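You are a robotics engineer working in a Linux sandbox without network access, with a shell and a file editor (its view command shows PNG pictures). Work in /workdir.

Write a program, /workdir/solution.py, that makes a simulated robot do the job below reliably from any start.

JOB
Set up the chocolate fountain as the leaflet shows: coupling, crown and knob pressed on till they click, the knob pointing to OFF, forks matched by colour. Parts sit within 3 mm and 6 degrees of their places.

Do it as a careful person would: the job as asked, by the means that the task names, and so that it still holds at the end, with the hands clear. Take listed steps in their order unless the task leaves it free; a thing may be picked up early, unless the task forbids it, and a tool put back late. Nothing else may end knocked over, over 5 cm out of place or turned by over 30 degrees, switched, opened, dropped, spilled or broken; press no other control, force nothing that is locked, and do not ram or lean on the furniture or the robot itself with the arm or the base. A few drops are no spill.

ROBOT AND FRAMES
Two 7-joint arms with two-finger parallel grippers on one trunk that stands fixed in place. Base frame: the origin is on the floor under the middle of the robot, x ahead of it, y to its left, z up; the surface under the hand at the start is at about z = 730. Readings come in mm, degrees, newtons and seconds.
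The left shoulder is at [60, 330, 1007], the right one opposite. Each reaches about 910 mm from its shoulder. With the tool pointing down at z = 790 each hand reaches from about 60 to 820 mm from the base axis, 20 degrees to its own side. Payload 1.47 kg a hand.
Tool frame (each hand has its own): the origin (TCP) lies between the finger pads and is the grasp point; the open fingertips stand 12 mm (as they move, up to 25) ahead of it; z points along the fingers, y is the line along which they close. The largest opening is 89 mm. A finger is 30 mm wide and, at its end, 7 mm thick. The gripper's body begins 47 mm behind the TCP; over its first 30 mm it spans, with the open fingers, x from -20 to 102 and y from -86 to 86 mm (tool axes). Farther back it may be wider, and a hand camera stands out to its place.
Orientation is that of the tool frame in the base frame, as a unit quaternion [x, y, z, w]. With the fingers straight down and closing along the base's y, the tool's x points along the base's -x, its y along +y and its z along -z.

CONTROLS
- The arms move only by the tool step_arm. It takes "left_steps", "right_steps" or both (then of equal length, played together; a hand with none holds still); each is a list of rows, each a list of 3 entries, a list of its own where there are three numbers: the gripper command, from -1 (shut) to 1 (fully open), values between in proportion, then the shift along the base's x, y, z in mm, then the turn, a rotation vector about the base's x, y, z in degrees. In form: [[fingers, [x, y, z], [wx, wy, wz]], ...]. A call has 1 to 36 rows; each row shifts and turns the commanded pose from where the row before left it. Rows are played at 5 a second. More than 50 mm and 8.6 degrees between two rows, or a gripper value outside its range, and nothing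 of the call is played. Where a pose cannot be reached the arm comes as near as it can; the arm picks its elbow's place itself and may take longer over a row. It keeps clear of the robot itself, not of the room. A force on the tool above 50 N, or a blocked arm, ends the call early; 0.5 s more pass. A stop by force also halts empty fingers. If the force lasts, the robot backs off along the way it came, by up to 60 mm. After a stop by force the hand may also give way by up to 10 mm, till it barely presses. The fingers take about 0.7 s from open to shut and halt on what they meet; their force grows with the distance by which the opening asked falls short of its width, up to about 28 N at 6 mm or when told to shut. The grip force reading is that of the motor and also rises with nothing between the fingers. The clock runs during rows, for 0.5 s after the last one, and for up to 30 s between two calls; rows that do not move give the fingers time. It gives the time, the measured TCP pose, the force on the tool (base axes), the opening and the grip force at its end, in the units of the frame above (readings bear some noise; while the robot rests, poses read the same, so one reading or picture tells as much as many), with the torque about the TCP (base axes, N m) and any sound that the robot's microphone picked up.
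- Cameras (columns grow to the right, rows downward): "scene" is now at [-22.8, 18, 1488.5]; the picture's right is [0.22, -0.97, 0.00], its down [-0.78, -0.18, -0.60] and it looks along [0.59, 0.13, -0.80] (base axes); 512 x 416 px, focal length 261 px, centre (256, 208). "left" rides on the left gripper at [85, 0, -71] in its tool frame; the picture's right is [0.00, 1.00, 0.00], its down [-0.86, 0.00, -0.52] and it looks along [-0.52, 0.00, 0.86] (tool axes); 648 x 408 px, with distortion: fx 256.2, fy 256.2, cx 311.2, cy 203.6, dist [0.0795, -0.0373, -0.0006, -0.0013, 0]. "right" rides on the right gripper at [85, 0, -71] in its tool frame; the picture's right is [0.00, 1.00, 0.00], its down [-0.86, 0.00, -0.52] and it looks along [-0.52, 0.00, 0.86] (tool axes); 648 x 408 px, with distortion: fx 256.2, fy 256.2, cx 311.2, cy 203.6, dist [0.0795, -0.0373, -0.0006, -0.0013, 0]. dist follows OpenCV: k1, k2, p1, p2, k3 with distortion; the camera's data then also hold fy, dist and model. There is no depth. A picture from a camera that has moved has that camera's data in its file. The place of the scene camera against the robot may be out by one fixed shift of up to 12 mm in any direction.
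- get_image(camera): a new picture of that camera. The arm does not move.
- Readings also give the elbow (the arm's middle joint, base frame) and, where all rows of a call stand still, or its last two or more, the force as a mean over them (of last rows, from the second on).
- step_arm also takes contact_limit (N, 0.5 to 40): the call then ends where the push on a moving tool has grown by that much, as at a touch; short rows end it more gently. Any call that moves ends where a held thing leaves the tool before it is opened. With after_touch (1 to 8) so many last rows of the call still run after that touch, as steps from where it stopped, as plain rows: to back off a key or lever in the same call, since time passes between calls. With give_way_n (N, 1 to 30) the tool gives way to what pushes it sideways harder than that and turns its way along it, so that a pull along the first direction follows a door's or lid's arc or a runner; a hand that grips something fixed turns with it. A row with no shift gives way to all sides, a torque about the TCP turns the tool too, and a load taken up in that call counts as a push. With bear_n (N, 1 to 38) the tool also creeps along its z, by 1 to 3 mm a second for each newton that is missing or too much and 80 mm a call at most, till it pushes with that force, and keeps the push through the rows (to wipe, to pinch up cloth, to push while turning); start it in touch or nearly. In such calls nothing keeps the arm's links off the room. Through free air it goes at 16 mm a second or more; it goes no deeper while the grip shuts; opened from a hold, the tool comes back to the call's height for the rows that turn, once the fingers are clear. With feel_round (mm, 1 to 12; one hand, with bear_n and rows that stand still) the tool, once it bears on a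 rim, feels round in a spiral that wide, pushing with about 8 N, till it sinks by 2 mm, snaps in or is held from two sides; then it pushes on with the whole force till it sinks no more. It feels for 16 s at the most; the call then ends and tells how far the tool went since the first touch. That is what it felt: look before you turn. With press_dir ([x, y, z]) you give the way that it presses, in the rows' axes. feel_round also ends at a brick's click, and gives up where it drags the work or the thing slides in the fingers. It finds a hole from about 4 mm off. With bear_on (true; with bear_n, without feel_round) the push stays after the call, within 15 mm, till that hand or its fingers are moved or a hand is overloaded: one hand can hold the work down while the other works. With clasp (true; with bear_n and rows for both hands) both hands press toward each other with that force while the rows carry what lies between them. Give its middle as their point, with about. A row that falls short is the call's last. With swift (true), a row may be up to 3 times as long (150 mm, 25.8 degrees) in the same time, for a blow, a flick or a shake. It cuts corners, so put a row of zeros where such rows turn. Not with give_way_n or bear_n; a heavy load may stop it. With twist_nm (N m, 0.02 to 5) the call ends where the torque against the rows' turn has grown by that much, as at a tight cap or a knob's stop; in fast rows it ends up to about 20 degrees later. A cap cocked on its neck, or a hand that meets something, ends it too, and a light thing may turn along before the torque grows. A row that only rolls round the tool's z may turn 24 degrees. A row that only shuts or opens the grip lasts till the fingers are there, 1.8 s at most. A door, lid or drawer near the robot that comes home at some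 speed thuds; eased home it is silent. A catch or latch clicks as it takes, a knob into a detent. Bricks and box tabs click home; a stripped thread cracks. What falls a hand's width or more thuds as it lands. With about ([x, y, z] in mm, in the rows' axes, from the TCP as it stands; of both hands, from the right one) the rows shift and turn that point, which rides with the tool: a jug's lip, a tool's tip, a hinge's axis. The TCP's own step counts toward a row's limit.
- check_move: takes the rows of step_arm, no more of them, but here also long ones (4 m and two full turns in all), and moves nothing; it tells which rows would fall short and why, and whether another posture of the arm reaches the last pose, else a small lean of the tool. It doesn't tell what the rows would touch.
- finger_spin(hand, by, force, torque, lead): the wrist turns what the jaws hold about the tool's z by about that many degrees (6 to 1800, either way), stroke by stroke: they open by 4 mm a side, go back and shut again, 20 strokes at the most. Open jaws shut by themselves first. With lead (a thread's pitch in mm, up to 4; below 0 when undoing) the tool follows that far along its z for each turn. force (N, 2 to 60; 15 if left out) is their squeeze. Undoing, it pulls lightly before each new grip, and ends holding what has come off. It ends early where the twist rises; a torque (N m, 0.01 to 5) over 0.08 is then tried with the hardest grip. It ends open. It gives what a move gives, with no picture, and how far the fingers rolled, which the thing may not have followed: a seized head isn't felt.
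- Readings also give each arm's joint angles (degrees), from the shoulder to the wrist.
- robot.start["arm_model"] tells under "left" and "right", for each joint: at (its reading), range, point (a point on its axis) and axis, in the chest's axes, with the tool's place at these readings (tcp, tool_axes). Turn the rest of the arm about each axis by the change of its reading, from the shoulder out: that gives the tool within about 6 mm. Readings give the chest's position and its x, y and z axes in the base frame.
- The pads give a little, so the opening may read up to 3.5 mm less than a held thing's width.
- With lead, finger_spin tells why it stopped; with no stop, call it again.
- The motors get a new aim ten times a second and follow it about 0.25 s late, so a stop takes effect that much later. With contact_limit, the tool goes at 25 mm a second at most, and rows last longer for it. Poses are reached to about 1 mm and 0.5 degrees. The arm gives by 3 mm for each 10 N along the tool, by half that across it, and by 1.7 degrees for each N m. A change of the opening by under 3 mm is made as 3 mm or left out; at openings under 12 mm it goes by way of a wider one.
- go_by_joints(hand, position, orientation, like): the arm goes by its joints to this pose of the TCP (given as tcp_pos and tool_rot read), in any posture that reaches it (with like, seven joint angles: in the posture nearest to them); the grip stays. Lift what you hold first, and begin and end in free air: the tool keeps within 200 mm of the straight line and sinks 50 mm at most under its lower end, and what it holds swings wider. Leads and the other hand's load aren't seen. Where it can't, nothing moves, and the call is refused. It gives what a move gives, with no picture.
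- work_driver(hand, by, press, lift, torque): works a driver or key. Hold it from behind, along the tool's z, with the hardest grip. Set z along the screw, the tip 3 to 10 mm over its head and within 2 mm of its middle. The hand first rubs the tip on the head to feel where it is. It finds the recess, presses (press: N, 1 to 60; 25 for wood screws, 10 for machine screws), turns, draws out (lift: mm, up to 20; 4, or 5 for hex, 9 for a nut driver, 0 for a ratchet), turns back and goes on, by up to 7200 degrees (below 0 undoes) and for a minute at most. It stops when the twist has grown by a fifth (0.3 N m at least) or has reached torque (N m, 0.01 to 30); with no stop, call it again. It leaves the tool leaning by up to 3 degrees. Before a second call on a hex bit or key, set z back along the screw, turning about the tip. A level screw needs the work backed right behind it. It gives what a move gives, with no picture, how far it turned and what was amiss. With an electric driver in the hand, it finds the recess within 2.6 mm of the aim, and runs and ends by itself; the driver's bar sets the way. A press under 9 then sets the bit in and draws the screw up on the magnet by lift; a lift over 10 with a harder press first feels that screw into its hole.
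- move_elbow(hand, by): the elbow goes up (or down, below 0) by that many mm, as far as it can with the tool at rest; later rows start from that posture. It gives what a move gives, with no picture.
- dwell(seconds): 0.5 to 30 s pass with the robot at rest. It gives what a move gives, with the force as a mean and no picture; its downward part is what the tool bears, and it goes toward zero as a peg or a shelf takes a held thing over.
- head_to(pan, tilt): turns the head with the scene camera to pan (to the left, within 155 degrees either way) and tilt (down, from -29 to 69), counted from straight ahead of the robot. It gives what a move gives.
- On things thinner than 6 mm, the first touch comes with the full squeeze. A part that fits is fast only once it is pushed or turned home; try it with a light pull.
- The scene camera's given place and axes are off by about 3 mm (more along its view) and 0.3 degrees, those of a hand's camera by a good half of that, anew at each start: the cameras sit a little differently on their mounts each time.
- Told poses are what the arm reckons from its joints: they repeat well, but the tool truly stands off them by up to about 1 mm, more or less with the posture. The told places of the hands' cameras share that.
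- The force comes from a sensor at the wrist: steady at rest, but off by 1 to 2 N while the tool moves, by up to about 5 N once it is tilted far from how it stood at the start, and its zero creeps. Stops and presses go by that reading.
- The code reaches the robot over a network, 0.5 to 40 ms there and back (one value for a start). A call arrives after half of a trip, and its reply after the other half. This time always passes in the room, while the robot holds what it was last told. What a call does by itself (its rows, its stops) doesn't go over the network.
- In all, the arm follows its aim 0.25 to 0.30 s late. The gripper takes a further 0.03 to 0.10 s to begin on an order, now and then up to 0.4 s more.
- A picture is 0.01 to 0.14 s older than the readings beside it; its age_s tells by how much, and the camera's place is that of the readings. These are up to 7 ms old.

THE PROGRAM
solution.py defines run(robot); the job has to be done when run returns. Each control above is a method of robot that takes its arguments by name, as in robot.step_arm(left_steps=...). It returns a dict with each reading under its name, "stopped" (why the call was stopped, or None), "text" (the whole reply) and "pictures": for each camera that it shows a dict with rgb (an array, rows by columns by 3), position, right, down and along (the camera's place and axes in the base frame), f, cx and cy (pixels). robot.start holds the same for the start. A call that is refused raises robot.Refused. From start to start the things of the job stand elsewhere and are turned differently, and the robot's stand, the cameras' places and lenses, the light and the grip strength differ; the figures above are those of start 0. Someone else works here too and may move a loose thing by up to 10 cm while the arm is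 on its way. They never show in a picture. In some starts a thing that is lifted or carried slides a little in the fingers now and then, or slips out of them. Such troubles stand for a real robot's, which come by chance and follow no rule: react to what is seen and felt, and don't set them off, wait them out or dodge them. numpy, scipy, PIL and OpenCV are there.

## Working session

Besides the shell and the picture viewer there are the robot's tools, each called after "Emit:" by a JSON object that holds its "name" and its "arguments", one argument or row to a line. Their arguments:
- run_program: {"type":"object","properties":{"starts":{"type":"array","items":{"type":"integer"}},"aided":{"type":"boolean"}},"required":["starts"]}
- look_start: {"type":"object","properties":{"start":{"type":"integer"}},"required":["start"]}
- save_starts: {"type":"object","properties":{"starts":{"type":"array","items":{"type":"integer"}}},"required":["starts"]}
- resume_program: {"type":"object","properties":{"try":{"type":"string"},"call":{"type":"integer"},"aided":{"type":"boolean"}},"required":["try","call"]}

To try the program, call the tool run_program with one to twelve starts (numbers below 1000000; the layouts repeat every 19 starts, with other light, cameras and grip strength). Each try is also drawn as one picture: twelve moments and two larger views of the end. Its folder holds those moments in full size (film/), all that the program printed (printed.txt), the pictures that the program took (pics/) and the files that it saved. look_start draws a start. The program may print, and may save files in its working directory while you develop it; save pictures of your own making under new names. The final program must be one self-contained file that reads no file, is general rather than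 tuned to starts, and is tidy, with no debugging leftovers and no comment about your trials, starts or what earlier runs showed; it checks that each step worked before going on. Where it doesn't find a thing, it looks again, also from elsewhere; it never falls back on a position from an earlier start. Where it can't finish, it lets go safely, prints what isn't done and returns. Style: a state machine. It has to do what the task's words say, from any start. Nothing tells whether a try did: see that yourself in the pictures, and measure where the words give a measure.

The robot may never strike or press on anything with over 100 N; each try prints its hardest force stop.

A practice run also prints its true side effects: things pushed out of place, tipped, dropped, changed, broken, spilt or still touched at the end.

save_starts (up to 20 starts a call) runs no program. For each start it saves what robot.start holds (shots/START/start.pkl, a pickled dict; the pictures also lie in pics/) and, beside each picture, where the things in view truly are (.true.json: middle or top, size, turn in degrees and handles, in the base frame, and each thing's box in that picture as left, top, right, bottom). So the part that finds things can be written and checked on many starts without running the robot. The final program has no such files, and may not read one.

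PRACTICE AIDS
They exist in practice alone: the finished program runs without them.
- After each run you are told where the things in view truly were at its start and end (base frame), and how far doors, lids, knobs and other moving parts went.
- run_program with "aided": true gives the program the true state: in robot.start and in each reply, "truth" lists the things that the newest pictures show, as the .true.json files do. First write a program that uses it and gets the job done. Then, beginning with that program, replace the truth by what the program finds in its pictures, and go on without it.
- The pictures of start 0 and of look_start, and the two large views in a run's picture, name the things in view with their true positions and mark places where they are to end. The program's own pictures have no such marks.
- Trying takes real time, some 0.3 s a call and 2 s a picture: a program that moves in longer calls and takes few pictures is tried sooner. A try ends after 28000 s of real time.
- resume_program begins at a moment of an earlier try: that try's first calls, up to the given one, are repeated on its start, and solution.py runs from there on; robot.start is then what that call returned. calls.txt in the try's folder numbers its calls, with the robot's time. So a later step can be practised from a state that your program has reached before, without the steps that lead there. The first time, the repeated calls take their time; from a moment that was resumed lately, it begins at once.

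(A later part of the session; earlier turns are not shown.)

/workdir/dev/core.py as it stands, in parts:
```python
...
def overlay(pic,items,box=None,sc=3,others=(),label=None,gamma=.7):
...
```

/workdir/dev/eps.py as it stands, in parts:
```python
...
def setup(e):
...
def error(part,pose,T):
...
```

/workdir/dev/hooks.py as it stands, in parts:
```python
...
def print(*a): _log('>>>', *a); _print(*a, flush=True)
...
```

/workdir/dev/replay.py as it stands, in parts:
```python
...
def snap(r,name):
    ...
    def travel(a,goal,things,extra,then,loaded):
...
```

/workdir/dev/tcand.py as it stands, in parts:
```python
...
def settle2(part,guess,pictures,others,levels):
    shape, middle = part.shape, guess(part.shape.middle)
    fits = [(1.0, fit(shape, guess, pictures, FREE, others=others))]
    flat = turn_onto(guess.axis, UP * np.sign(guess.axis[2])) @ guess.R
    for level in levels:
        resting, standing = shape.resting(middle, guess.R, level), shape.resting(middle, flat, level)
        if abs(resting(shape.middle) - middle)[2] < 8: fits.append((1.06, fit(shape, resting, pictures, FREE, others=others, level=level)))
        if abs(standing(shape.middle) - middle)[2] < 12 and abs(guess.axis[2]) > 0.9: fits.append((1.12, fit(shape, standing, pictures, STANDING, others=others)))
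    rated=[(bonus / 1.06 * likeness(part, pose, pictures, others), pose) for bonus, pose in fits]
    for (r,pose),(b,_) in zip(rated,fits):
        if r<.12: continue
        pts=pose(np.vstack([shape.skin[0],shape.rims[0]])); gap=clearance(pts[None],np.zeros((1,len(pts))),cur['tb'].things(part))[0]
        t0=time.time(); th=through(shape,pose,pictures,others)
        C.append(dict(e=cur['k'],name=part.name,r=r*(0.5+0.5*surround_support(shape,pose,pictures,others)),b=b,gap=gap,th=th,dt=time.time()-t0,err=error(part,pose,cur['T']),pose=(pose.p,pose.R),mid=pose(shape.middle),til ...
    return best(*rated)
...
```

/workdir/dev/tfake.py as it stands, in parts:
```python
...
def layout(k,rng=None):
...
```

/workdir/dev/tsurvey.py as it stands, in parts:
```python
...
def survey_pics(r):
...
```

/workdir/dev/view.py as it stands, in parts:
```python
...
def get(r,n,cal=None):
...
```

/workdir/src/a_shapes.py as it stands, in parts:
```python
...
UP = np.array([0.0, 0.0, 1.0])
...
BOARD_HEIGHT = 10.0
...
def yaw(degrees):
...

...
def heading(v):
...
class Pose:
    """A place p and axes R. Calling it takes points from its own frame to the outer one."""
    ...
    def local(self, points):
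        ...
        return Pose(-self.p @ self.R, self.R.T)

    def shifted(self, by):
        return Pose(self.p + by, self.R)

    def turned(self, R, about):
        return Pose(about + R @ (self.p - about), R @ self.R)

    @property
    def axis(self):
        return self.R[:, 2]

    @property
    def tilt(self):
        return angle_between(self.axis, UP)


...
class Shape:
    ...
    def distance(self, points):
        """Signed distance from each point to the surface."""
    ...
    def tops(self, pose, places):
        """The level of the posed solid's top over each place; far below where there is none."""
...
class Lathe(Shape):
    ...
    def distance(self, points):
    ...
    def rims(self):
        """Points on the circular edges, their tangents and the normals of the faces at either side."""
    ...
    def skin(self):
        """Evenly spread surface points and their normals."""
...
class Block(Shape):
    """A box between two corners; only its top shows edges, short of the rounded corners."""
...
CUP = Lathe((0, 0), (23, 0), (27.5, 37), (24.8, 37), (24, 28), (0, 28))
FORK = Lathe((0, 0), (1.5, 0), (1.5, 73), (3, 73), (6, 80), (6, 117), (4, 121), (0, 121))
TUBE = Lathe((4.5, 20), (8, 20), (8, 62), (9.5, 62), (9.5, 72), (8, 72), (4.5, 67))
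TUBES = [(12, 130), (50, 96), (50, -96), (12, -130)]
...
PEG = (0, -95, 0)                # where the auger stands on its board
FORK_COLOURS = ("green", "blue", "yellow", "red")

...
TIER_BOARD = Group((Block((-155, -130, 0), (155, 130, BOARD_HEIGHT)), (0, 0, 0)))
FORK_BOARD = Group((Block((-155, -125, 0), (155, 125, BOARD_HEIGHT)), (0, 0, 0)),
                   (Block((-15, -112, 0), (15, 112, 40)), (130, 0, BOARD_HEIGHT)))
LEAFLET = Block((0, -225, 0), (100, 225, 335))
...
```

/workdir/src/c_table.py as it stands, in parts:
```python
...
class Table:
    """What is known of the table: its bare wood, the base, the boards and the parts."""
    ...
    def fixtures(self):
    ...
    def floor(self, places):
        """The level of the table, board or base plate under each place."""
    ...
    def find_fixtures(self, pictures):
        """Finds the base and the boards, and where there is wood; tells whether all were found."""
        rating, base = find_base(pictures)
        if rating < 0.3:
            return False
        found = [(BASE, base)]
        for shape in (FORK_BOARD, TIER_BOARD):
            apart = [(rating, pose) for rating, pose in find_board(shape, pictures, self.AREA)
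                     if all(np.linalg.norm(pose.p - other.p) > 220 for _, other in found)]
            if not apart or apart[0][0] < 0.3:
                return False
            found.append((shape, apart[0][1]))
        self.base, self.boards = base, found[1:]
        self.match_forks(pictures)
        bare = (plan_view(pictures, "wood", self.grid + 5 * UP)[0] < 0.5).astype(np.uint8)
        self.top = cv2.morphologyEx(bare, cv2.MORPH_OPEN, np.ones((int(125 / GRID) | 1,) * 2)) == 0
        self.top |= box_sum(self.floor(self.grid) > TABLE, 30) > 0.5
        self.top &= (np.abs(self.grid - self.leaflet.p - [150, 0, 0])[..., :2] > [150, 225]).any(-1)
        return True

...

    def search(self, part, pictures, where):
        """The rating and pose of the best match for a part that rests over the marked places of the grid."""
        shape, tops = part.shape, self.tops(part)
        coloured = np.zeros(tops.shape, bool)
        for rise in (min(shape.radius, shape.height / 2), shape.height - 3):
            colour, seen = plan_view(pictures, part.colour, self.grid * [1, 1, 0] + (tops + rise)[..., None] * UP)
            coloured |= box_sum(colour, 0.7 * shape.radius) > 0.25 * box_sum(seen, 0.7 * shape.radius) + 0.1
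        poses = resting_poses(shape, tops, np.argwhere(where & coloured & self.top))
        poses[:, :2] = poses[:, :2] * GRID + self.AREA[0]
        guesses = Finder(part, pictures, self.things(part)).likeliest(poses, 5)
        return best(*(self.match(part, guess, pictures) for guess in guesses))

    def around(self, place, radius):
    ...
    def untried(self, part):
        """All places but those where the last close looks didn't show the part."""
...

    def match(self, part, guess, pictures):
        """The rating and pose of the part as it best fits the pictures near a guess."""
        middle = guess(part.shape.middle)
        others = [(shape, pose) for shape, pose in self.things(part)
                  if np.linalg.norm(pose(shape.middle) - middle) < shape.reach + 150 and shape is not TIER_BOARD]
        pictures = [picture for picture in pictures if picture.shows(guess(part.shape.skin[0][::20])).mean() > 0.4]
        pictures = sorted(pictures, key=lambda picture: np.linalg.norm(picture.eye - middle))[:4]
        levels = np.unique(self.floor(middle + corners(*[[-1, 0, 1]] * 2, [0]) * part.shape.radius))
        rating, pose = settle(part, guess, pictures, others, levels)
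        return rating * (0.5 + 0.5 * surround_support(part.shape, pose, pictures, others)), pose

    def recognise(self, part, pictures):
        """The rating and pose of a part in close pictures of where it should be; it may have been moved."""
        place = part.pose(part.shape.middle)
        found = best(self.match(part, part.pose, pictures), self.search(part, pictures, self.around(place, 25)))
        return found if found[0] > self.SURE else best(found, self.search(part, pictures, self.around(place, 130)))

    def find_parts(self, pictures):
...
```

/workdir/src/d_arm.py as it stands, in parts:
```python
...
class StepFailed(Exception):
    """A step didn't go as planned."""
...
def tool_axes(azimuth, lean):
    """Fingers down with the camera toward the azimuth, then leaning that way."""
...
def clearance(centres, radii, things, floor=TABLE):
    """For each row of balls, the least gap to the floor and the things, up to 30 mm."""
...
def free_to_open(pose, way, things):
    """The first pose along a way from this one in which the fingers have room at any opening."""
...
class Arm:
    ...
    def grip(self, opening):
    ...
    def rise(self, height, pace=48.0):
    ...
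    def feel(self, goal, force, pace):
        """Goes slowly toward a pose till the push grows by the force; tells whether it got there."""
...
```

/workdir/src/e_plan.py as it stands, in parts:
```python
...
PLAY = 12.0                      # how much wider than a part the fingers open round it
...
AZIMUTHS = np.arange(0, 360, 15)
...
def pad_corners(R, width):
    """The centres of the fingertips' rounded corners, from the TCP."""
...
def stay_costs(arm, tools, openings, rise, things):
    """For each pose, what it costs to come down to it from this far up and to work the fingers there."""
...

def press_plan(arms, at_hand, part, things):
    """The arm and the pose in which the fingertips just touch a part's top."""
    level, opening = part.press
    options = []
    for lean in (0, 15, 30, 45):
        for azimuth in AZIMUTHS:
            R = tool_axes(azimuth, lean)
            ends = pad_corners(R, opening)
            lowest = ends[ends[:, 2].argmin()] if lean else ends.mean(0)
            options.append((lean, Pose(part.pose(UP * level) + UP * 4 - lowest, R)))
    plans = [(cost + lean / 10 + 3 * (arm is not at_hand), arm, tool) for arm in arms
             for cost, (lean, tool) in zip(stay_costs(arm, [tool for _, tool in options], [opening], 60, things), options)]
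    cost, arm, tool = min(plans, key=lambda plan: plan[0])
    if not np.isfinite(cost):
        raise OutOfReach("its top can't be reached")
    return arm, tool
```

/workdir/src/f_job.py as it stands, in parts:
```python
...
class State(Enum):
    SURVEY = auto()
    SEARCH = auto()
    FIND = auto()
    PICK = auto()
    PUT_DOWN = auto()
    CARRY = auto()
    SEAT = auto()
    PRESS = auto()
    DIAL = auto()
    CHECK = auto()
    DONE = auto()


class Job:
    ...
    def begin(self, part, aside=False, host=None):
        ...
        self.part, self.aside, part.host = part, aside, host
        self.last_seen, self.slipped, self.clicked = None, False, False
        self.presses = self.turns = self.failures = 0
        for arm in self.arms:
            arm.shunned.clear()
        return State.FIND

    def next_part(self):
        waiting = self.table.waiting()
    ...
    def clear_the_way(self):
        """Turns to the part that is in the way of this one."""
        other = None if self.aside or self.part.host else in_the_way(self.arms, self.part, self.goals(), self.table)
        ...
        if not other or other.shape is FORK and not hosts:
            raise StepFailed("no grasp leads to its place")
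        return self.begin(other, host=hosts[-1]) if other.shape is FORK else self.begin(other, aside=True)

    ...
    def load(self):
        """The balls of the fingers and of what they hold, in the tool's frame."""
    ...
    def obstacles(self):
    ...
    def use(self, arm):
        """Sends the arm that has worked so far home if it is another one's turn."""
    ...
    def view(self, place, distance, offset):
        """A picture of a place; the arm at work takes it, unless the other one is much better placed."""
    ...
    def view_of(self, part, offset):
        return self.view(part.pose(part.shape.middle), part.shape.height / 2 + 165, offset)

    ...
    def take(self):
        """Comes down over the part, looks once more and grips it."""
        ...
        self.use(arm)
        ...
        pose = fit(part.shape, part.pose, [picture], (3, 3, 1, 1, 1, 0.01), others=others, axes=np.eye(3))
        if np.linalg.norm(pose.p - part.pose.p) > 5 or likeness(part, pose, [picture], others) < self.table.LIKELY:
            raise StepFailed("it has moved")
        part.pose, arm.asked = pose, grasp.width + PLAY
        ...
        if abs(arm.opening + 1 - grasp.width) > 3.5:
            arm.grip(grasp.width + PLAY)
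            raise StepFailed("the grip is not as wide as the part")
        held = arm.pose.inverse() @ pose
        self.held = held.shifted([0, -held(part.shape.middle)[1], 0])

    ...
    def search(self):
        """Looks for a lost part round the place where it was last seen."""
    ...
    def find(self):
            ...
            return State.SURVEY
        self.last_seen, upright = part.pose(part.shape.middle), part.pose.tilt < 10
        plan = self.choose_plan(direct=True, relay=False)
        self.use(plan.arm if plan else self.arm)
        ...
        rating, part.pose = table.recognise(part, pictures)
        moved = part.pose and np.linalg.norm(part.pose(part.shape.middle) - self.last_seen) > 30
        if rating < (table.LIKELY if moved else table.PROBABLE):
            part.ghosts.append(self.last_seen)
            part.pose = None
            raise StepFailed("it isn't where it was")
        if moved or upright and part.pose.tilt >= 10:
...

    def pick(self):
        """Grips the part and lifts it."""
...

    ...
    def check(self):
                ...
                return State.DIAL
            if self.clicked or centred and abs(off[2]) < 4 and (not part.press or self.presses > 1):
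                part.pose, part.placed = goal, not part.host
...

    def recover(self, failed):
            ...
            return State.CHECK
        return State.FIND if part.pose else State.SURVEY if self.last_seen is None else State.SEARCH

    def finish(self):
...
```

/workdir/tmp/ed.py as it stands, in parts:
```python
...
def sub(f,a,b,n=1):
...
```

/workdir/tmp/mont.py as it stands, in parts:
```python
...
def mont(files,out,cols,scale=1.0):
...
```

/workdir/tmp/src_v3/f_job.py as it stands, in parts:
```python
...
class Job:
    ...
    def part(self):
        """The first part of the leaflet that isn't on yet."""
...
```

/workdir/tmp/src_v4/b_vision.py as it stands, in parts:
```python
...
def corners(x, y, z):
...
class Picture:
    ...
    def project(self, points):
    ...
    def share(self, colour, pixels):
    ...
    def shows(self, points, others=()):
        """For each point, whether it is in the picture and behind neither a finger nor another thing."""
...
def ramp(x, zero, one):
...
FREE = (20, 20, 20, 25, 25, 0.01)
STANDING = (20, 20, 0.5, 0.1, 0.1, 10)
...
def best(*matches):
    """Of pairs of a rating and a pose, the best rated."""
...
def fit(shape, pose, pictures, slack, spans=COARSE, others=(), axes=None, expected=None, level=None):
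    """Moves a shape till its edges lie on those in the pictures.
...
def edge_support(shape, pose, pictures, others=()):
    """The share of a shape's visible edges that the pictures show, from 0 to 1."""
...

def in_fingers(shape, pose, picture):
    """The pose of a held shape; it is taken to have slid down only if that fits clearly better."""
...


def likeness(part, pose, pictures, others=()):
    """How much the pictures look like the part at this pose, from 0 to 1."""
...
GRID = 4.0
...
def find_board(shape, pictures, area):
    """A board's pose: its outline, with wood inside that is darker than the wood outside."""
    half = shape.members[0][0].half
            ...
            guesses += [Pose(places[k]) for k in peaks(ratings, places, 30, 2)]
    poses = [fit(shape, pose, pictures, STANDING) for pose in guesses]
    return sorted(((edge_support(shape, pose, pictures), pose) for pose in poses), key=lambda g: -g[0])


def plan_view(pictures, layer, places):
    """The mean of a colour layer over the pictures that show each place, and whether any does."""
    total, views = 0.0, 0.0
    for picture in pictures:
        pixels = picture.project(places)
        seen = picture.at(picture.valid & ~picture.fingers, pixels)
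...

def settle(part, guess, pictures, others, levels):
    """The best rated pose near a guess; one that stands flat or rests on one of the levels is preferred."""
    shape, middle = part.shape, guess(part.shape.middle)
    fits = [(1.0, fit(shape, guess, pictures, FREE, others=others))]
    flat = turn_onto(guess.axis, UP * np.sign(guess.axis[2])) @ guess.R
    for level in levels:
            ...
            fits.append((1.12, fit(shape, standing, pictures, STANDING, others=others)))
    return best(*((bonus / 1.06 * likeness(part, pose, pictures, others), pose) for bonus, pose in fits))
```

```bash
cd /workdir && cp -r src tmp/src_v5 && cat tmp/ed.py && grep -h ">>>" runs/01[3-7]*/log.txt | grep -v "injected\|END\|set up" | sed 's/>>> [a-z ]*: //' | cut -c1-70 | sort | uniq -c | sort -rn | head -20; grep -c "not as wide" runs/01[3-7]*/log.txt | grep -v ":0"
cd tmp && cat > e1.py <<'E'
from ed import *
sub(B,'''def settle(part, guess, pictures, others, levels):
    """The best rated pose near a guess; one that stands flat or rests on one of the levels is preferred."""
    shape, middle = part.shape, guess(part.shape.middle)
    fits = [(1.0, fit(shape, guess, pictures, FREE, others=others))]
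''','''def settle(shape, guess, pictures, others, levels):
    """Fitted poses near a guess, each with a bonus that is higher if it rests on one of the levels or stands flat."""
    middle = guess(shape.middle)
    fits = [(0.94, fit(shape, guess, pictures, FREE, others=others))]
''')
sub(B,"fits.append((1.06, fit(shape, resting","fits.append((1.0, fit(shape, resting")
sub(B,"fits.append((1.12, fit(shape, standing","fits.append((1.06, fit(shape, standing")
sub(B,"    return best(*((bonus / 1.06 * likeness(part, pose, pictures, others), pose) for bonus, pose in fits))","    return fits")
sub(C,'''        rating, pose = settle(part, guess, pictures, others, levels)
''','''        rating, pose = best(*((bonus * self.possible(part, pose) * likeness(part, pose, pictures, others), pose)
                              for bonus, pose in settle(part.shape, guess, pictures, others, levels)))
''')
sub(C,'''    def match(self, part, guess, pictures):''','''    def possible(self, part, pose):
        """1, or less for a pose at which a part would stick in the table or a fixture; a fork may, in its rack."""
        if part.shape is FORK and pose.tilt < 10:
            return 1.0
        points = pose(part.shape.skin[0])[None]
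        return 0.6 + 0.4 * ramp(clearance(points, np.zeros(points.shape[:2]), self.fixtures())[0], -5, -2.5)

    def match(self, part, guess, pictures):''')
sub(C,'''        return best(*(self.match(part, guess, pictures) for guess in guesses))
''','''        rating, pose = best(*(self.match(part, guess, pictures) for guess in guesses))
        slides = (-14, -7, 7, 14) if pose and pose.tilt >= 10 and shape.height > 4 * shape.radius else ()
        return best((rating, pose), *(self.match(part, pose.shifted(pose.axis * by), pictures) for by in slides))
''')
sub(C,'''        return found if found[0] > self.SURE else best(found, self.search(part, pictures, self.around(place, 130)))
''','''        if found[0] > self.SURE:
            return found
        return best(found, self.search(part, pictures, self.around(place, 130) & self.untried(part)))
''')
sub(F,'''        if np.linalg.norm(pose.p - part.pose.p) > 5 or likeness(part, pose, [picture], others) < self.table.LIKELY:
''','''        rating = likeness(part, pose, [picture], others)
        if np.linalg.norm(pose.p - part.pose.p) > 5 or rating < self.table.LIKELY:
''')
sub(F,'''            arm.grip(grasp.width + PLAY)
            raise StepFailed("the grip is not as wide as the part")''','''            arm.grip(grasp.width + PLAY)
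            if rating < self.table.PLAIN:
                part.lose()
            raise StepFailed("the grip is not as wide as the part")''')
sub(F,'''            part.ghosts.append(self.last_seen)
            part.pose = None
            raise''','''            part.lose(self.last_seen)
            raise''')
sub(F,"part.lose()","part.lose(self.last_seen)")
sub(A,'''    @property
    def target(self):''','''    def lose(self, place):
        """Notes that the part isn't at the place where it seemed to be."""
        self.ghosts.append(place)
        self.pose = None

    @property
    def target(self):''')
sub(F,"and (not part.press or self.presses > 1):","and not part.press:")
E
python3 e1.py && cd ../dev && cat > teps.py <<'E'
from eps import *
E=pickle.load(open('eps.pkl','rb')); ks=eval(sys.argv[1]); out=[]
for k in ks:
    e=E[k]; ps,part,tb,place,T=setup(e); t0=time.time()
    r,pose=tb.recognise(part,ps) if e[1]=='find' else tb.search(part,ps,tb.around(place,200))
    d,dt=error(part,pose,T); bad=d>3.5 or dt>9 or r<.38
    out.append(r)
    if bad and d<5000 or len(ks)<20: print(k,e[0],e[1][0],e[2][0],part.name,f'{r:.2f} e{d:.0f} t{dt:.0f} poss{tb.possible(part,pose):.2f} {time.time()-t0:.0f}s',flush=True)
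print('n',len(out),np.percentile(out,[5,50,95]))
E
(OMP_NUM_THREADS=1 python3 teps.py "range(0,212,2)" > c0.txt 2>&1 &) ; OMP_NUM_THREADS=1 timeout 550 python3 teps.py "range(1,212,2)"; sleep 20; cat c0.txt
```

```text
import re
def sub(f,a,b,n=1):
    s=open(f).read(); assert s.count(a)>=1,(f,a); assert n!=1 or s.count(a)==1,(f,a,s.count(a)); open(f,'w').write(s.replace(a,b))
A,B,C,D,E,F=['/workdir/src/'+x+'.py' for x in ('a_shapes','b_vision','c_table','d_arm','e_plan','f_job')]
     33 no grasp leads to its place
     16 it isn't in sight
     14 it isn't where it was
     12 the left arm can't get there
      7 the right arm can't get there
      5 it doesn't sit at its place
      4 the grip is not as wide as the part
      4 it has moved
      2 stopped in row 5 (left hand): the held thing left the tool; the comman
      2 stopped in row 4 (left hand): the held thing left the tool; the comman
      2 it caught on the way down
      1 stopped in row 9 (right hand): the held thing left the tool; the comma
      1 stopped in row 8 (right hand): the held thing left the tool; the comma
      1 stopped in row 7 (left hand): the held thing left the tool; the comman
      1 stopped in row 5 (right hand): the held thing left the tool; the comma
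      1 stopped in row 20 (left hand): the held thing left the tool; the comma
      1 stopped in row 2 (left hand): the held thing left the tool; the comman
      1 stopped in row 12 (left hand): the held thing left the tool; the comma
      1 it slipped
      1 >>> Not done: yellow fork, red fork
runs/017_start200/log.txt:4
21 015_11 f 57 tower 0.30 e1 t2 poss0.60 8s
37 015_12 f 136 green fork 0.44 e12 t2 poss1.00 3s
39 015_12 f 144 green fork 0.43 e13 t2 poss1.00 4s
41 015_12 f 152 green fork 0.43 e13 t2 poss1.00 3s
59 015_16 f 128 marshmallows 0.38 e12 t166 poss0.99 3s
139 017_202 f 73 tower 0.33 e1 t0 poss1.00 5s
201 013_12 f 47 tower 0.17 e356 t3 poss1.00 5s
203 013_12 f 59 tower 0.19 e999 t0 poss1.00 5s
207 013_6 f 41 tower 0.22 e513 t118 poss1.00 4s
n 106 [0.31 0.55 0.73]
20 015_11 s 53 tower 0.31 e1 t1 poss0.60 5s
34 015_12 s 124 green fork 0.47 e6 t4 poss1.00 3s
36 015_12 f 132 green fork 0.43 e14 t2 poss1.00 3s
40 015_12 f 148 green fork 0.42 e12 t2 poss1.00 3s
76 015_9 f 41 auger 0.33 e1 t1 poss1.00 5s
88 017_198 s 95 green fork 0.19 e57 t77 poss1.00 2s
92 017_198 s 126 blue fork 0.28 e61 t48 poss1.00 2s
94 017_198 f 134 blue fork 0.42 e7 t0 poss1.00 3s
146 017_202 f 164 yellow fork 0.37 e2 t2 poss1.00 5s
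202 013_12 f 53 tower 0.19 e999 t0 poss1.00 5s
```

```bash
cd /workdir/dev && cat > t1.py <<'E'
from eps import *
E=pickle.load(open('eps.pkl','rb')); ims=[]
for k in eval(sys.argv[1]):
    e=E[k]; ps,part,tb,place,T=setup(e)
    r,pose=tb.recognise(part,ps) if e[1]=='find' else tb.search(part,ps,tb.around(place,200))
    t=min(T,key=lambda t:np.linalg.norm(t['centre']-pose(part.shape.middle))); print(k,e,part.name,r,pose(part.shape.middle),pose.tilt,'true',t['centre'],t['tilt'],'local',tb.base.local(t['centre']))
    pts=pose(part.shape.skin[0]); print('   ',[round(s.distance(p.local(pts)).min(),1) for s,p in tb.fixtures()])
    for pic in ps[:4:2]:
        c=pic.project(np.array(t['centre'])); rad=min(part.shape.reach*256/np.linalg.norm(pic.eye-t['centre'])*1.3+14,200)
        ims.append(overlay(pic,[(part.shape,pose)],(c[0]-rad,c[1]-rad,c[0]+rad,c[1]+rad),160/rad,label=f'{k} {pic.name}'))
mont(ims,'/workdir/tmp/a.png',4,1)
E
OMP_NUM_THREADS=1 python3 t1.py "[21,59,37,94,88,139]"
```

```text
21 ('015_11', 'find', [57, 58, 59, 60]) tower 0.3036434627021016 [ 729.85 -303.74  763.82] 94.8419509214918 true [729.0, -304.0, 763.0] 97 local [ 164.79 -421.26   33.13]
    [np.float64(222.8), np.float64(-14.1), np.float64(524.5)]
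59 ('015_16', 'find', [128, 129]) marshmallows 0.3752607520424447 [450.11  46.87 774.23] 165.61877373505874 true [448.0, 50.0, 760.0] 0 local [ -61.28 -112.19   27.57]
    [np.float64(-2.6), np.float64(269.5), np.float64(40.3)]
37 ('015_12', 'find', [136, 137, 138, 139]) green fork 0.4447403490344746 [574.96  39.68 756.25] 89.91779254877319 true [564.0, 35.0, 755.0] 88 local [ -18.45 -124.53   24.52]
    [np.float64(-1.5), np.float64(279.0), np.float64(32.5)]
94 ('017_198', 'find', [134, 135, 136, 137]) blue fork 0.42499444738139625 [602.35 258.07 754.25] 97.52367049891534 true [599.0, 252.0, 754.0] 98 local [ 32.23 138.98  23.25]
    [np.float64(1.4), np.float64(-1.3), np.float64(272.1)]
88 ('017_198', 'search', [95, 96, 97, 98]) green fork 0.19439306460881914 [604.74  24.8  781.61] 8.57898126050077 true [585.0, 38.0, 833.0] 86 local [ 41.02 -75.27 102.73]
    [np.float64(-4.0), np.float64(266.5), np.float64(89.9)]
139 ('017_202', 'find', [73, 74, 75, 76]) tower 0.33105350119242066 [ 824.18 -256.91  752.62] 95.72157362136454 true [825.0, -256.0, 753.0] 96 local [ 266.85 -391.73   22.6 ]
    [np.float64(260.5), np.float64(581.7), np.float64(55.2)]
```

View /workdir/tmp/a.png

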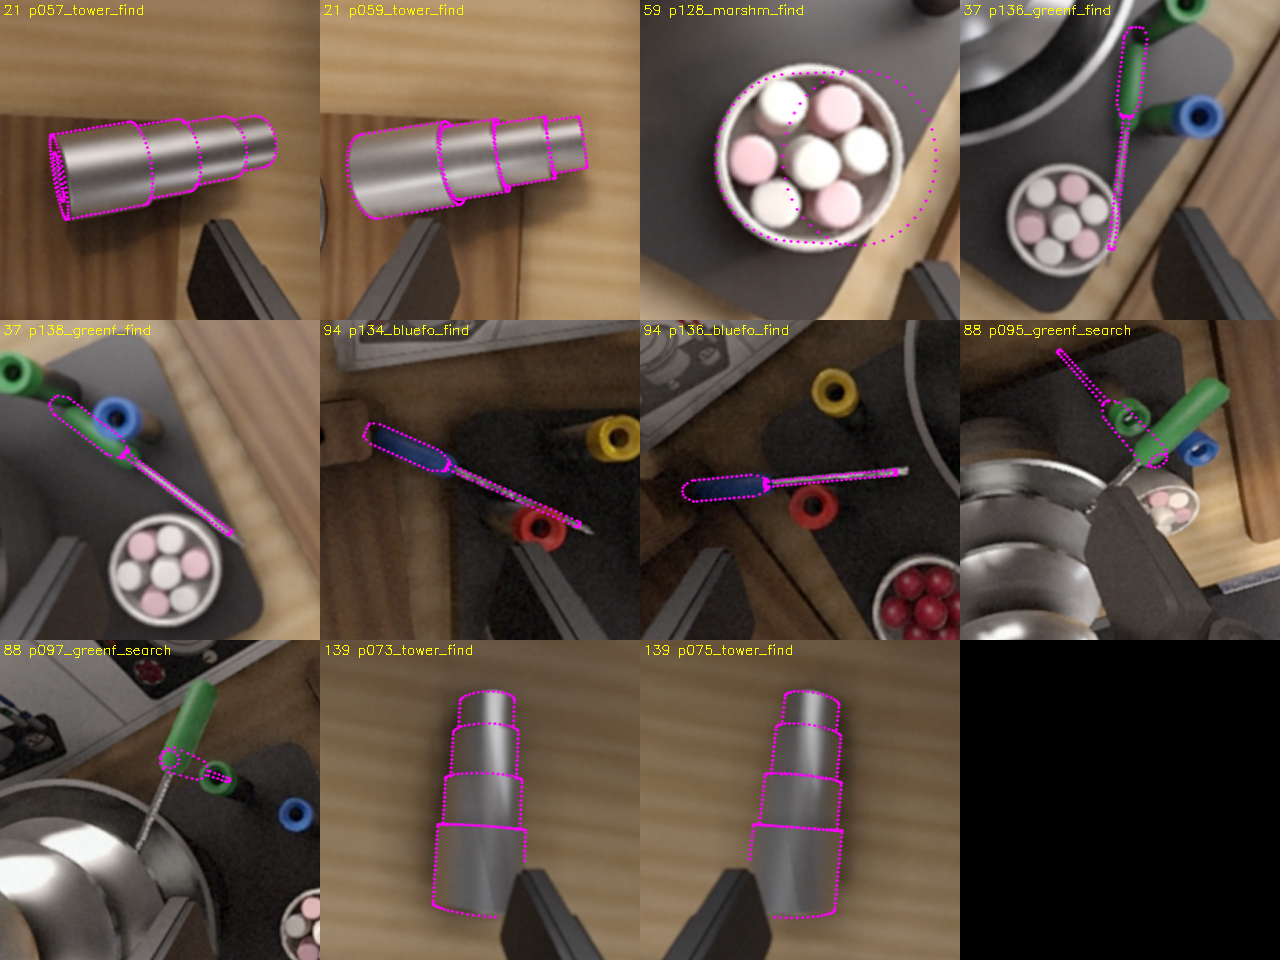

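```bash
cd /workdir && for d in runs/01[3-7]*; do echo -n "$(basename $d) "; grep -m1 "array(\[" $d/log.txt | grep -o "\[array(\[[^C]*" | head -1 | tr -d ' array()' | cut -c1-40; done; cat dev/tsurvey.py | head -40
```

```text
013_start12 [[553.,471.4],[552.4,-144.6]][
013_start13 [[600.1,-248.1],[600.,376.9]][
013_start14 [[602.7,528.],[600.1,-96.2]][
013_start3 [[553.4,388.9],[550.4,-243.9]][
013_start4 [[500.4,471.7],[500.9,-144.4]][
013_start5 [[648.5,381.6],[651.4,-244.4]][
013_start6 [[550.1,372.],[549.2,-243.5]][
013_start7 [[551.1,371.1],[550.3,-244.4]][
014_start10 014_start15 014_start16 014_start2 015_start10 [[551.9,370.2],[550.5,-244.1]][
015_start11 [[600.7,-190.7],[591.6,416.8]][
015_start12 [[552.,471.7],[552.5,-144.7]][
015_start14 [[601.7,527.9],[600.3,-96.1]][
015_start16 [[451.,471.2],[450.4,-144.]][
015_start17 [[554.2,471.1],[551.1,-145.3]][
015_start9 [[601.9,472.4],[601.2,-143.8]][
016_start20 [[550.3,422.2],[550.2,-193.8]][
016_start21 [[599.9,420.3],[589.8,-194.5]][
016_start22 [[553.5,388.4],[549.8,-243.9]][
016_start23 [[503.3,470.6],[500.6,-143.1]][
016_start24 [[651.6,383.2],[651.8,-243.6]][
016_start25 [[551.9,372.5],[550.9,-243.1]][
016_start26 [[551.8,372.8],[551.3,-243.8]][
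017_start198 [[499.8,421.2],[499.9,-194.1]][
017_start199 [[600.9,470.9],[601.,-144.5]][
017_start200 [[553.4,371.3],[549.7,-244.1]][
017_start202 [[550.8,470.6],[549.6,-144.9]][
017_start203 [[601.,-249.2],[591.5,365.8]][
017_start204 [[599.3,531.4],[599.7,-94.9]][
017_start208 [[452.,471.1],[451.,-144.4]][
# replays the first survey of saved runs and compares with the truth
from view import *
def survey_pics(r):
    raw=[get(r,n,Calibration()) for n in range(1,13)]; cals=[calibrate(raw[:6]),calibrate(raw[6:])]
    return [get(r,n,cals[n>6]) for n in range(1,13)]
def all_truth(ps):
    T={}
    for p in ps:
        for t in p.truth or []: T[(t['name'],tuple(t['centre']))]=t
    return list(T.values())
if __name__=='__main__':
  for r in sys.argv[1:]:
    ps=survey_pics(r); T=all_truth(ps); tb=Table(); t0=time.time(); ok=tb.find_fixtures(ps); out=f'{r} fix {ok} {time.time()-t0:.0f}s'
    S=Table.search; R={}
    def search(self,part,*a):
        t1=time.time(); m=S(self,part,*a); R[part.name]=(m[0],time.time()-t1); return m
    Table.search=search; tb.find_parts(ps); Table.search=S
    class X: truth=T
    for p in tb.parts:
        c=p.pose and p.pose(p.shape.middle); t=true_for(X,p,c)
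        e=np.linalg.norm(c-t['centre']) if p.pose and t else 999; dt=abs(p.pose.tilt-t['tilt']) if p.pose and t else 0
        out+=f" {p.name[:3]}{R[p.name][0]*100:.0f}"+(f"[ERR {e:.0f} t{dt:.0f}]" if e>6 or dt>10 else '')+(f"({R[p.name][1]:.0f}s)" if R[p.name][1]>12 else '')
    print(out,f'{time.time()-t0:.0f}s',flush=True)
```

```bash
cd /workdir/tmp && cat > e1.py <<'E'
from ed import *
sub(B,'''    poses = [fit(shape, pose, pictures, STANDING) for pose in guesses]
    return sorted(((edge_support(shape, pose, pictures), pose) for pose in poses), key=lambda g: -g[0])
''','''    poses = [fit(shape, pose, pictures, STANDING) for pose in guesses]
    return [(edge_support(shape, pose, pictures), pose) for pose in poses]


def forks_over(board, pictures):
    """The share of the line over a board's rack in which the pictures show handles of forks."""
    places = board(corners([RACK], np.arange(-90, 91, 4), [110]))
    return sum(plan_view(pictures, colour, places)[0].mean() for colour in FORK_COLOURS)
''')
sub(B,'''    """A board's pose: its outline, with wood inside that is darker than the wood outside."""''','''    """Ratings and poses for a board: its outline, with wood inside that is darker than the wood outside."""''')
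sub(A,"(Block((-15, -112, 0), (15, 112, 40)), (130, 0, BOARD_HEIGHT)))","(Block((-15, -112, 0), (15, 112, 40)), (RACK, 0, BOARD_HEIGHT)))")
sub(A,'''FORK_COLOURS =''','''RACK = 130                       # how far back on their board the forks stand
FORK_COLOURS =''')
sub(C,'''        for shape in (FORK_BOARD, TIER_BOARD):
            apart = [(rating, pose) for rating, pose in find_board(shape, pictures, self.AREA)
                     if all(np.linalg.norm(pose.p - other.p) > 220 for _, other in found)]
            if not apart or apart[0][0] < 0.3:
                return False
            found.append((shape, apart[0][1]))
''','''        for shape in (FORK_BOARD, TIER_BOARD):
            _, board = best(*((rating + forks_over(pose, pictures) * (shape is FORK_BOARD), pose)
                              for rating, pose in find_board(shape, pictures, self.AREA)
                              if rating > 0.3 and all(np.linalg.norm(pose.p - other.p) > 220 for _, other in found)))
            if not board:
                return False
            found.append((shape, board))
''')
sub(C,'''        """1, or less for a pose at which a part would stick in the table or a fixture; a fork may, in its rack."""
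        if part.shape is FORK and pose.tilt < 10:
''','''        """1, or less for a pose at which a part would stick in the table or a fixture; cups and forks stand in holes."""
        if part.shape in (CUP, FORK) and pose.tilt < 10:
''')
sub(C,'''        rating, pose = best(*(self.match(part, guess, pictures) for guess in guesses))
        slides = (-14, -7, 7, 14) if pose and pose.tilt >= 10 and shape.height > 4 * shape.radius else ()
        return best((rating, pose), *(self.match(part, pose.shifted(pose.axis * by), pictures) for by in slides))
''','''        return best(*(self.match(part, guess, pictures) for guess in guesses))
''')
sub(C,'''        rating, pose = best(*((bonus * self.possible''','''        if part.shape is FORK and guess.tilt >= 10:
            guess = along_handle(part, fit(FORK, guess, pictures, FREE, others=others), pictures, others)
        rating, pose = best(*((bonus * self.possible''')
sub(B,'''def in_fingers(shape, pose, picture):''','''def along_handle(part, pose, pictures, others):
    """A fork's pose, slid along its axis till its handle lies where the pictures show its colour."""
    slides = np.arange(-35, 36)
    points = pose(np.outer(np.arange(HANDLE[0] + slides[0], HANDLE[1] + slides[-1]), UP))
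    shares = np.array([picture.share(part.colour, picture.project(points)) for picture in pictures])
    seen = np.array([picture.shows(points, others) for picture in pictures])
    votes = (seen * (shares - shares.max(initial=0) / 3)).sum(0) * np.ones(len(points))
    return pose.shifted(pose.axis * slides[np.convolve(votes, np.ones(np.ptp(HANDLE)), "valid").argmax()])


def in_fingers(shape, pose, picture):''')
sub(A,'''TUBE = Lathe''','''HANDLE = (74, 121)               # the coloured stretch of a fork
TUBE = Lathe''')
sub(F,"        if rating < (table.LIKELY if moved else table.PROBABLE):","        if rating < (table.LIKELY if moved else table.PROBABLE * 0.9 ** min(self.failures, 4)):")
E
python3 e1.py && cd ../dev && cat > t1.py <<'E'
from tsurvey import *
for r in sys.argv[1:]:
    ps=survey_pics(r); tb=Table(); ok=tb.find_fixtures(ps); print(r,ok,[p.p[:2].round() for _,p in tb.boards],[round(float(forks_over(p,ps)),2) for _,p in tb.boards],[round(float(edge_support(s,p,ps)),2) for s,p in tb.boards],flush=True)
E
(OMP_NUM_THREADS=1 python3 t1.py 013_13 015_11 017_203 016_21 016_20 017_208 015_14 016_24 016_25 > c0.txt 2>&1 &); OMP_NUM_THREADS=1 timeout 500 python3 teps.py "[34,35,36,37,39,41,59,64,66,67,88,92,93,94,143,144,146,148,161]"; sleep 30; cat c0.txt
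```

```text
34 015_12 s 124 green fork 0.46 e6 t5 poss1.00 3s
35 015_12 f 128 green fork 0.54 e3 t2 poss1.00 3s
36 015_12 f 132 green fork 0.53 e3 t2 poss1.00 3s
37 015_12 f 136 green fork 0.53 e3 t2 poss1.00 3s
39 015_12 f 144 green fork 0.53 e3 t2 poss1.00 3s
41 015_12 f 152 green fork 0.53 e3 t2 poss1.00 3s
59 015_16 f 128 marshmallows 0.61 e2 t1 poss1.00 1s
64 015_17 s 109 yellow fork 0.58 e2 t2 poss1.00 2s
66 015_17 s 118 yellow fork 0.35 e4 t4 poss0.74 2s
67 015_17 f 122 yellow fork 0.51 e4 t4 poss1.00 2s
88 017_198 s 95 green fork 0.25 e45 t76 poss1.00 2s
92 017_198 s 126 blue fork 0.31 e33 t38 poss0.60 2s
93 017_198 f 130 blue fork 0.47 e3 t2 poss1.00 3s
94 017_198 f 134 blue fork 0.46 e1 t0 poss1.00 3s
143 017_202 s 152 yellow fork 0.46 e2 t1 poss1.00 2s
144 017_202 f 156 yellow fork 0.47 e2 t3 poss1.00 3s
146 017_202 f 164 yellow fork 0.25 e4 t0 poss0.67 4s
148 017_202 f 188 yellow fork 0.42 e3 t3 poss1.00 4s
161 017_203 s 82 crown 0.49 e0 t0 poss1.00 3s
n 19 [0.25 0.47 0.59]
013_13 True [array([602., 371.]), array([ 600., -243.])] [0.29, 0.0] [0.48, 0.72]
015_11 True [array([604., 422.]), array([ 600., -196.])] [0.32, 0.0] [0.51, 0.74]
017_203 True [array([601., 371.]), array([ 601., -244.])] [0.42, 0.0] [0.45, 0.69]
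016_21 True [array([600., 420.]), array([ 590., -194.])] [0.47, 0.0] [0.55, 0.7]
016_20 True [array([550., 422.]), array([ 550., -194.])] [0.44, 0.0] [0.58, 0.64]
```

```bash
cd /workdir/tmp && cat ../dev/c0.txt | tail -4; cat > e1.py <<'E'
from ed import *
s=open(C).read(); a=s.index('    def possible('); b=s.index('    def match(self')
s=s[:a]+'''    def possible(self, part, pose):
        """1, or less for a pose at which a part would stick in what it rests on; cups and forks stand in holes."""
        points = pose(part.shape.rims[0])
        feet = points[points[:, 2] < points[:, 2].min() + 2]
        sunk = np.median(self.floor(feet) - feet[:, 2])
        return 1.0 if part.shape in (CUP, FORK) else 1 - 0.4 * ramp(sunk, 3, 6)

'''+s[b:]; open(C,'w').write(s)
E
python3 e1.py; cd ../dev; (OMP_NUM_THREADS=1 python3 teps.py "range(0,212,2)" > c0.txt 2>&1 &) ; OMP_NUM_THREADS=1 timeout 550 python3 teps.py "range(1,212,2)"; sleep 15; cat c0.txt
```

```text
016_21 True [array([600., 420.]), array([ 590., -194.])] [0.47, 0.0] [0.55, 0.7]
016_20 True [array([550., 422.]), array([ 550., -194.])] [0.44, 0.0] [0.58, 0.64]
017_208 True [array([452., 471.]), array([ 451., -144.])] [0.44, 0.0] [0.6, 0.69]
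015_14 True [array([602., 528.]), array([600., -96.])] [0.42, 0.0] [0.51, 0.58]
67 015_17 f 122 yellow fork 0.51 e4 t4 poss1.00 2s
139 017_202 f 73 tower 0.33 e1 t0 poss1.00 4s
161 017_203 s 82 crown 0.52 e5 t165 poss1.00 4s
201 013_12 f 47 tower 0.17 e356 t3 poss1.00 3s
203 013_12 f 59 tower 0.19 e999 t0 poss1.00 3s
207 013_6 f 41 tower 0.22 e513 t118 poss1.00 3s
n 106 [0.31 0.55 0.73]
34 015_12 s 124 green fork 0.46 e6 t5 poss1.00 3s
66 015_17 s 118 yellow fork 0.47 e4 t4 poss1.00 2s
76 015_9 f 41 auger 0.33 e1 t1 poss1.00 3s
88 017_198 s 95 green fork 0.25 e45 t76 poss1.00 2s
90 017_198 f 110 green fork 0.52 e5 t5 poss1.00 2s
92 017_198 s 126 blue fork 0.51 e33 t38 poss1.00 2s
146 017_202 f 164 yellow fork 0.38 e4 t0 poss1.00 4s
016_24 True [array([652., 383.]), array([ 652., -244.])] [0.24, 0.0] [0.52, 0.69]
016_25 True [array([552., 373.]), array([ 551., -243.])] [0.36, 0.0] [0.56, 0.61]
```

```bash
cd /workdir/tmp && cat > e1.py <<'E'
from ed import *
sub(C,'''        feet = points[points[:, 2] < points[:, 2].min() + 2]
        sunk = np.median(self.floor(feet) - feet[:, 2])
''','''        sunk = (self.floor(points[:, None] + corners([-9, 9], [-9, 9], [0])).min(1) - points[:, 2]).max()
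''')
sub(C,"ramp(sunk, 3, 6)","ramp(sunk, 2.5, 5)")
E
python3 e1.py; cd ../dev; (OMP_NUM_THREADS=1 python3 teps.py "range(0,212,2)" > c1.txt 2>&1 &) ; OMP_NUM_THREADS=1 timeout 550 python3 teps.py "range(1,212,2)"; sleep 15; cat c1.txt; cat fake.py
```

```text
67 015_17 f 122 yellow fork 0.51 e4 t4 poss1.00 2s
139 017_202 f 73 tower 0.33 e1 t0 poss1.00 4s
201 013_12 f 47 tower 0.17 e356 t3 poss1.00 4s
203 013_12 f 59 tower 0.19 e999 t0 poss1.00 3s
207 013_6 f 41 tower 0.22 e513 t118 poss1.00 3s
n 106 [0.31 0.55 0.73]
34 015_12 s 124 green fork 0.46 e6 t5 poss1.00 3s
66 015_17 s 118 yellow fork 0.47 e4 t4 poss1.00 2s
76 015_9 f 41 auger 0.33 e1 t1 poss1.00 3s
88 017_198 s 95 green fork 0.25 e45 t76 poss1.00 2s
90 017_198 f 110 green fork 0.52 e5 t5 poss1.00 2s
92 017_198 s 126 blue fork 0.51 e33 t38 poss1.00 1s
146 017_202 f 164 yellow fork 0.38 e4 t0 poss1.00 4s
# kinematic stand-in for the robot: tests the planning and motion logic offline
from core import *
NAME={'knob':'control knob','coupling':'drive coupling','basin':'fountain basin','auger':'fountain auger','tower':'fountain tower','crown':'fountain crown','raspberries':'cup of raspberries','marshmallows':'cup of marshmallows'}
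class Fake:
    class Refused(Exception): pass
    def __init__(s,k,start=None):
        s.start=start or dict(pickle.load(open(f'/workdir/shots/{k}/start.pkl','rb'))); s.t=0; s.swings=0; s.short=0
        chest=Pose(s.start['chest position'],np.array(s.start['chest axes']).T); s.q={}; s.ch={}; s.o={}
        for h in ('left','right'):
            s.ch[h]=Chain(s.start['arm_model'][h],chest,Pose(s.start[h+'_tcp_pos'],Rotation.from_quat(s.start[h+'_tool_rot']).as_matrix())); s.q[h]=np.array(s.start[h+'_joint angles'],float); s.o[h]=89.
        s.width=0; s.watch=None
    def pose(s,h,q=None):
        _,_,p,R=s.ch[h].forward((s.q[h] if q is None else q)[None]); return Pose(p[0],R[0])
    def reply(s,text='',stopped=None):
        r=dict(text=text,stopped=stopped,time=s.t)
        for h in s.q:
            P=s.pose(h); r[h+'_tcp_pos']=P.p; r[h+'_tool_rot']=Rotation.from_matrix(P.R).as_quat(); r[h+'_joint angles']=s.q[h]; r[h+'_opening']=s.o[h]
        return r
    def sim(s,h,rows,watch=None):
        q=s.q[h].copy(); P=s.pose(h); ch=s.ch[h]; ok=True
        for f,sh,sp in rows:
            N=Pose(P.p+sh,Rotation.from_rotvec(sp,degrees=True).as_matrix()@P.R)
            for X in steps_along([P,N])[1:]+[N]:
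                q=np.clip(q+ch.change(q[None],X)[0],*ch.limits.T)
            P=N; A=s.pose(h,q)
            if watch: watch(h,A,q)
            if np.linalg.norm(A.p-P.p)>4 or degrees_apart(A,P)>2.5: ok=False
        return q,ok
    def step_arm(s,left_steps=None,right_steps=None,**o):
        h='left' if left_steps else 'right'; rows=left_steps or right_steps
        assert 1<=len(rows)<=36 and all(np.linalg.norm(r[1])<=50 and np.linalg.norm(r[2])<=8.6 and -1<=r[0]<=1 for r in rows),rows
        s.q[h],ok=s.sim(h,rows,s.watch); s.t+=len(rows)/5+.5; s.short+=not ok
        s.o[h]=max((rows[-1][0]+1)*44.5,s.width)
        return s.reply('heard: snap' if o.get('contact_limit',0)>13 else '')
    def check_move(s,left_steps=None,right_steps=None):
        h='left' if left_steps else 'right'; rows=left_steps or right_steps
        assert len(rows)<=36
        return dict(text='every row is in reach' if s.sim(h,rows)[1] else 'would fall short')
    def go_by_joints(s,hand,position,orientation,like):
        q=np.array(like,float)+np.random.default_rng(s.swings).normal(0,2,7); P=Pose(position,Rotation.from_quat(orientation).as_matrix())
        for _ in range(5): q=q+s.ch[hand].change(q[None],P)[0]
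        s.q[hand]=q; s.swings+=1; s.t+=3; return s.reply()
def set_arm(job,rb,h,q):
    rb.q[h]=np.array(q,float); a=job.arms[h=='right']; a.reply=rb.reply(); return a
def why(ch,q,way,things):
    track=[q[None]]
    for pose in steps_along(way): track.append(track[-1]+ch.change(track[-1],pose))
    track=np.array(track)[:,0]; sp=np.abs(np.diff(track,axis=0)); m=np.minimum(track-ch.limits[:,0],ch.limits[:,1]-track)
    j=ch.forward(track)[0]; e,w=j[:,3],j[:,5]; fa=e[:,None]+np.linspace(0,1,5)[:,None]*(w-e)[:,None]; room=clearance(fa,np.full(fa.shape[:2],60.),things)
    return f'n{len(track)} speed {sp.max():.0f}@{sp.max(1).argmax()} j{sp.max(0).argmax()+1} margin {m.min():.0f}@{m.min(1).argmin()} j{m.min(0).argmin()+1} room {room.min():.0f}@{room.argmin()} cost {ch.effort(q[None],way,things)[0]:.1f}'
```

```bash
cd /workdir/tmp && cat > e1.py <<'E'
from ed import *
sub(C,'''    def search(self, part, pictures, where):''','''    def room_at(self, part, places):
        """How far each place is from the table's edge and from anything that rises over a part's foot."""
        low = self.top & (self.tops(part) < part.pose(part.shape.rims[0])[:, 2].min() + 5)
        cells = np.clip(np.round((places[:, :2] - self.AREA[0]) / GRID).astype(int), 0, np.subtract(low.shape, 1))
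        return GRID * cv2.distanceTransform(low.astype(np.uint8), cv2.DIST_L2, 3)[tuple(cells.T)]

    def search(self, part, pictures, where):''')
sub(E,'''def press_plan(''','''def pushing_tools(points, way):
    """Costs and poses of shut fingers that stand behind these points of a part, flat side on to the way."""
    aside, foot = np.cross(UP, way), points[:, 2].min()
    for height in (2.5, 6, 12, 22):
        met = points[points[:, 2] > foot + height + 4]
        for side, lean, offset, back in np.array(np.meshgrid([90, -90], [0, 20, -20], [0, 5, -5, 10, -10], [11, 17])).reshape(4, -1).T:
            if len(met):
                R, rear = tool_axes(heading(way) + side, lean), met[(met @ way).argmin()]
                ends = pad_corners(R, 0)
                tip = (rear + aside * offset - way * back) * [1, 1, 0] + UP * (foot + height + 4)
                middle = ends.mean(0) * [1, 1, 0] + UP * ends[:, 2].min()
                yield height / 4 + abs(lean) / 10 + abs(offset) / 5 + back / 10, Pose(tip - middle, R)


def shove_plan(arms, part, table):
    """The arm, and the poses between which its fingers push a part to where it has more room; or None."""
    shape, things = part.shape, table.obstacles(part)
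    points, lengths = part.pose(np.vstack([shape.rims[0], shape.skin[0]])), np.arange(0, 91, 10)
    grip = part.pose(UP * np.mean(part.bands[0][:2]))
    ways = np.array([yaw(heading(part.pose.axis) + a)[:, 0] for a in AZIMUTHS])
    shifts = (ways[:, None] * lengths[:, None]).reshape(-1, 3)
    gaps = clearance(points + shifts[:, None], np.zeros((len(shifts), len(points))), things).reshape(len(ways), -1)
    rooms = np.minimum(table.room_at(part, grip + shifts), shape.radius + 50).reshape(len(ways), -1)
    gains = (rooms - rooms[:, :1] - lengths / 8) * (np.minimum.accumulate(gaps, 1) > min(gaps[0, 0], 0) - 3)
    plans = []
    for k, n in sorted(np.argwhere(gains > 4), key=lambda kn: -gains[tuple(kn)]):
        costs, tools = zip(*pushing_tools(points, ways[k]))
        stroke = ways[k] * (lengths[n] + 5)
        for arm in arms:
            total = costs + stay_costs(arm, tools, [0], 60, [*things, (shape, part.pose)])
            for share in (0.25, 0.5, 0.75, 1):
                left = np.flatnonzero(np.isfinite(total))
                if len(left):
                    moved = stay_costs(arm, [tools[j].shifted(stroke * share) for j in left], [0], 60, things)
                    total[left] += moved / 4
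            if np.isfinite(total.min()):
                return arm, tools[total.argmin()], tools[total.argmin()].shifted(stroke)
    return None


def press_plan(''')
sub(F,"    PICK = auto()\n","    SHOVE = auto()\n    PICK = auto()\n")
sub(F,'''        """Turns to the part that is in the way of this one."""''','''        """Turns to the loose part that is in the way of this one; if there is none, this one has to give way."""''')
sub(F,'''            raise StepFailed("no grasp leads to its place")
''','''            return State.SHOVE
''')
sub(F,'''    def pick(self):''','''    def shove(self):
        """Pushes a part that no grasp fits out into the open."""
        part = self.part
        plan = shove_plan(sorted(self.arms, key=lambda arm: arm is not self.arm), part, self.table)
        if not plan:
            raise StepFailed("no grasp leads to its place")
        arm, start, end = plan
        self.use(arm)
        arm.grip(0)
        above = free_to_open(start, UP, self.obstacles())
        self.travel(above, [start, end])
        if not arm.feel(start, 4, 4):
            raise StepFailed("the fingers met something")
        arm.feel(end, 5, 4)
        part.pose = part.pose.shifted(arm.pose.p - start.p)
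        arm.rise(above.p[2])
        return State.FIND

    def pick(self):''')
# where to look again
sub(F,'''        self.last_seen, self.slipped, self.clicked = None, False, False
''','''        self.last_seen, self.slipped, self.clicked = part.pose and part.middle, False, False
''')
sub(F,'''        self.last_seen, upright = part.pose(part.shape.middle), part.pose.tilt < 10
''','''        place, upright = part.middle, part.pose.tilt < 10
''')
sub(F,'''        moved = part.pose and np.linalg.norm(part.pose(part.shape.middle) - self.last_seen) > 30
''','''        moved = part.pose and np.linalg.norm(part.middle - place) > 30
''')
sub(F,'''            part.lose(self.last_seen)
            raise StepFailed("it isn't where it was")''','''            part.lose(place)
            raise StepFailed("it isn't where it was")''')
sub(F,"part.lose(self.last_seen)","part.lose(part.middle)")
sub(F,'''            return State.FIND
        turned = ''','''            return State.FIND
        self.last_seen = part.middle if rating > table.SURE or self.last_seen is None else self.last_seen
        turned = ''')
sub(F,"        return State.FIND if part.pose else State.SURVEY if self.last_seen is None else State.SEARCH\n",
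'''        if part.pose:
            return State.FIND
        return State.SURVEY if self.last_seen is None or failed is not State.SURVEY and len(part.ghosts) % 2 else State.SEARCH
''')
sub(F,"        return self.view(part.pose(part.shape.middle), part.shape.height","        return self.view(part.middle, part.shape.height")
sub(C,"        place = part.pose(part.shape.middle)\n","        place = part.middle\n")
sub(A,'''    @property
    def target(self):''','''    @property
    def middle(self):
        return self.pose(self.shape.middle)

    @property
    def target(self):''')
E
python3 e1.py; cd ../dev; cat > t1.py <<'E'
from replay import *
job,rb,state=snap('017_202',704); t=job.table; part=job.part
print(t.base.local(part.middle), part.pose.axis)
def tell(t,part,arms):
    t0=time.time(); pl=shove_plan(arms,part,t)
    if pl: a,s,e=pl; print(a.side,t.base.local(s.p),t.base.local(e.p),'az',heading(s.R[:,0]),'tilt',180-s.tilt,time.time()-t0)
    else: print(None,time.time()-t0)
    return pl
tell(t,part,job.arms)
pic=view.get('015_12',139); ps=[view.get('015_12',n) for n in range(136,140)]; t=pic.table; t.top=layout(12).top; part=pic.part; r,part.pose=t.recognise(part,ps); print(t.base.local(part.pose([[0,0,0],[0,0,121]])))
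tell(t,part,job.arms)
E
OMP_NUM_THREADS=1 timeout 550 python3 t1.py
```

```text
[  9.34 154.71   7.05] [-0.99  0.08  0.09]
None 1.6148440837860107
[[ -69.38 -152.56   25.86]
 [  36.77  -94.49   25.66]]
left [ -84.92 -150.24   46.34] [ -26.22 -211.71   46.43] az 39.13106647490743 tilt 0.00011459665253710227 0.27405738830566406
```

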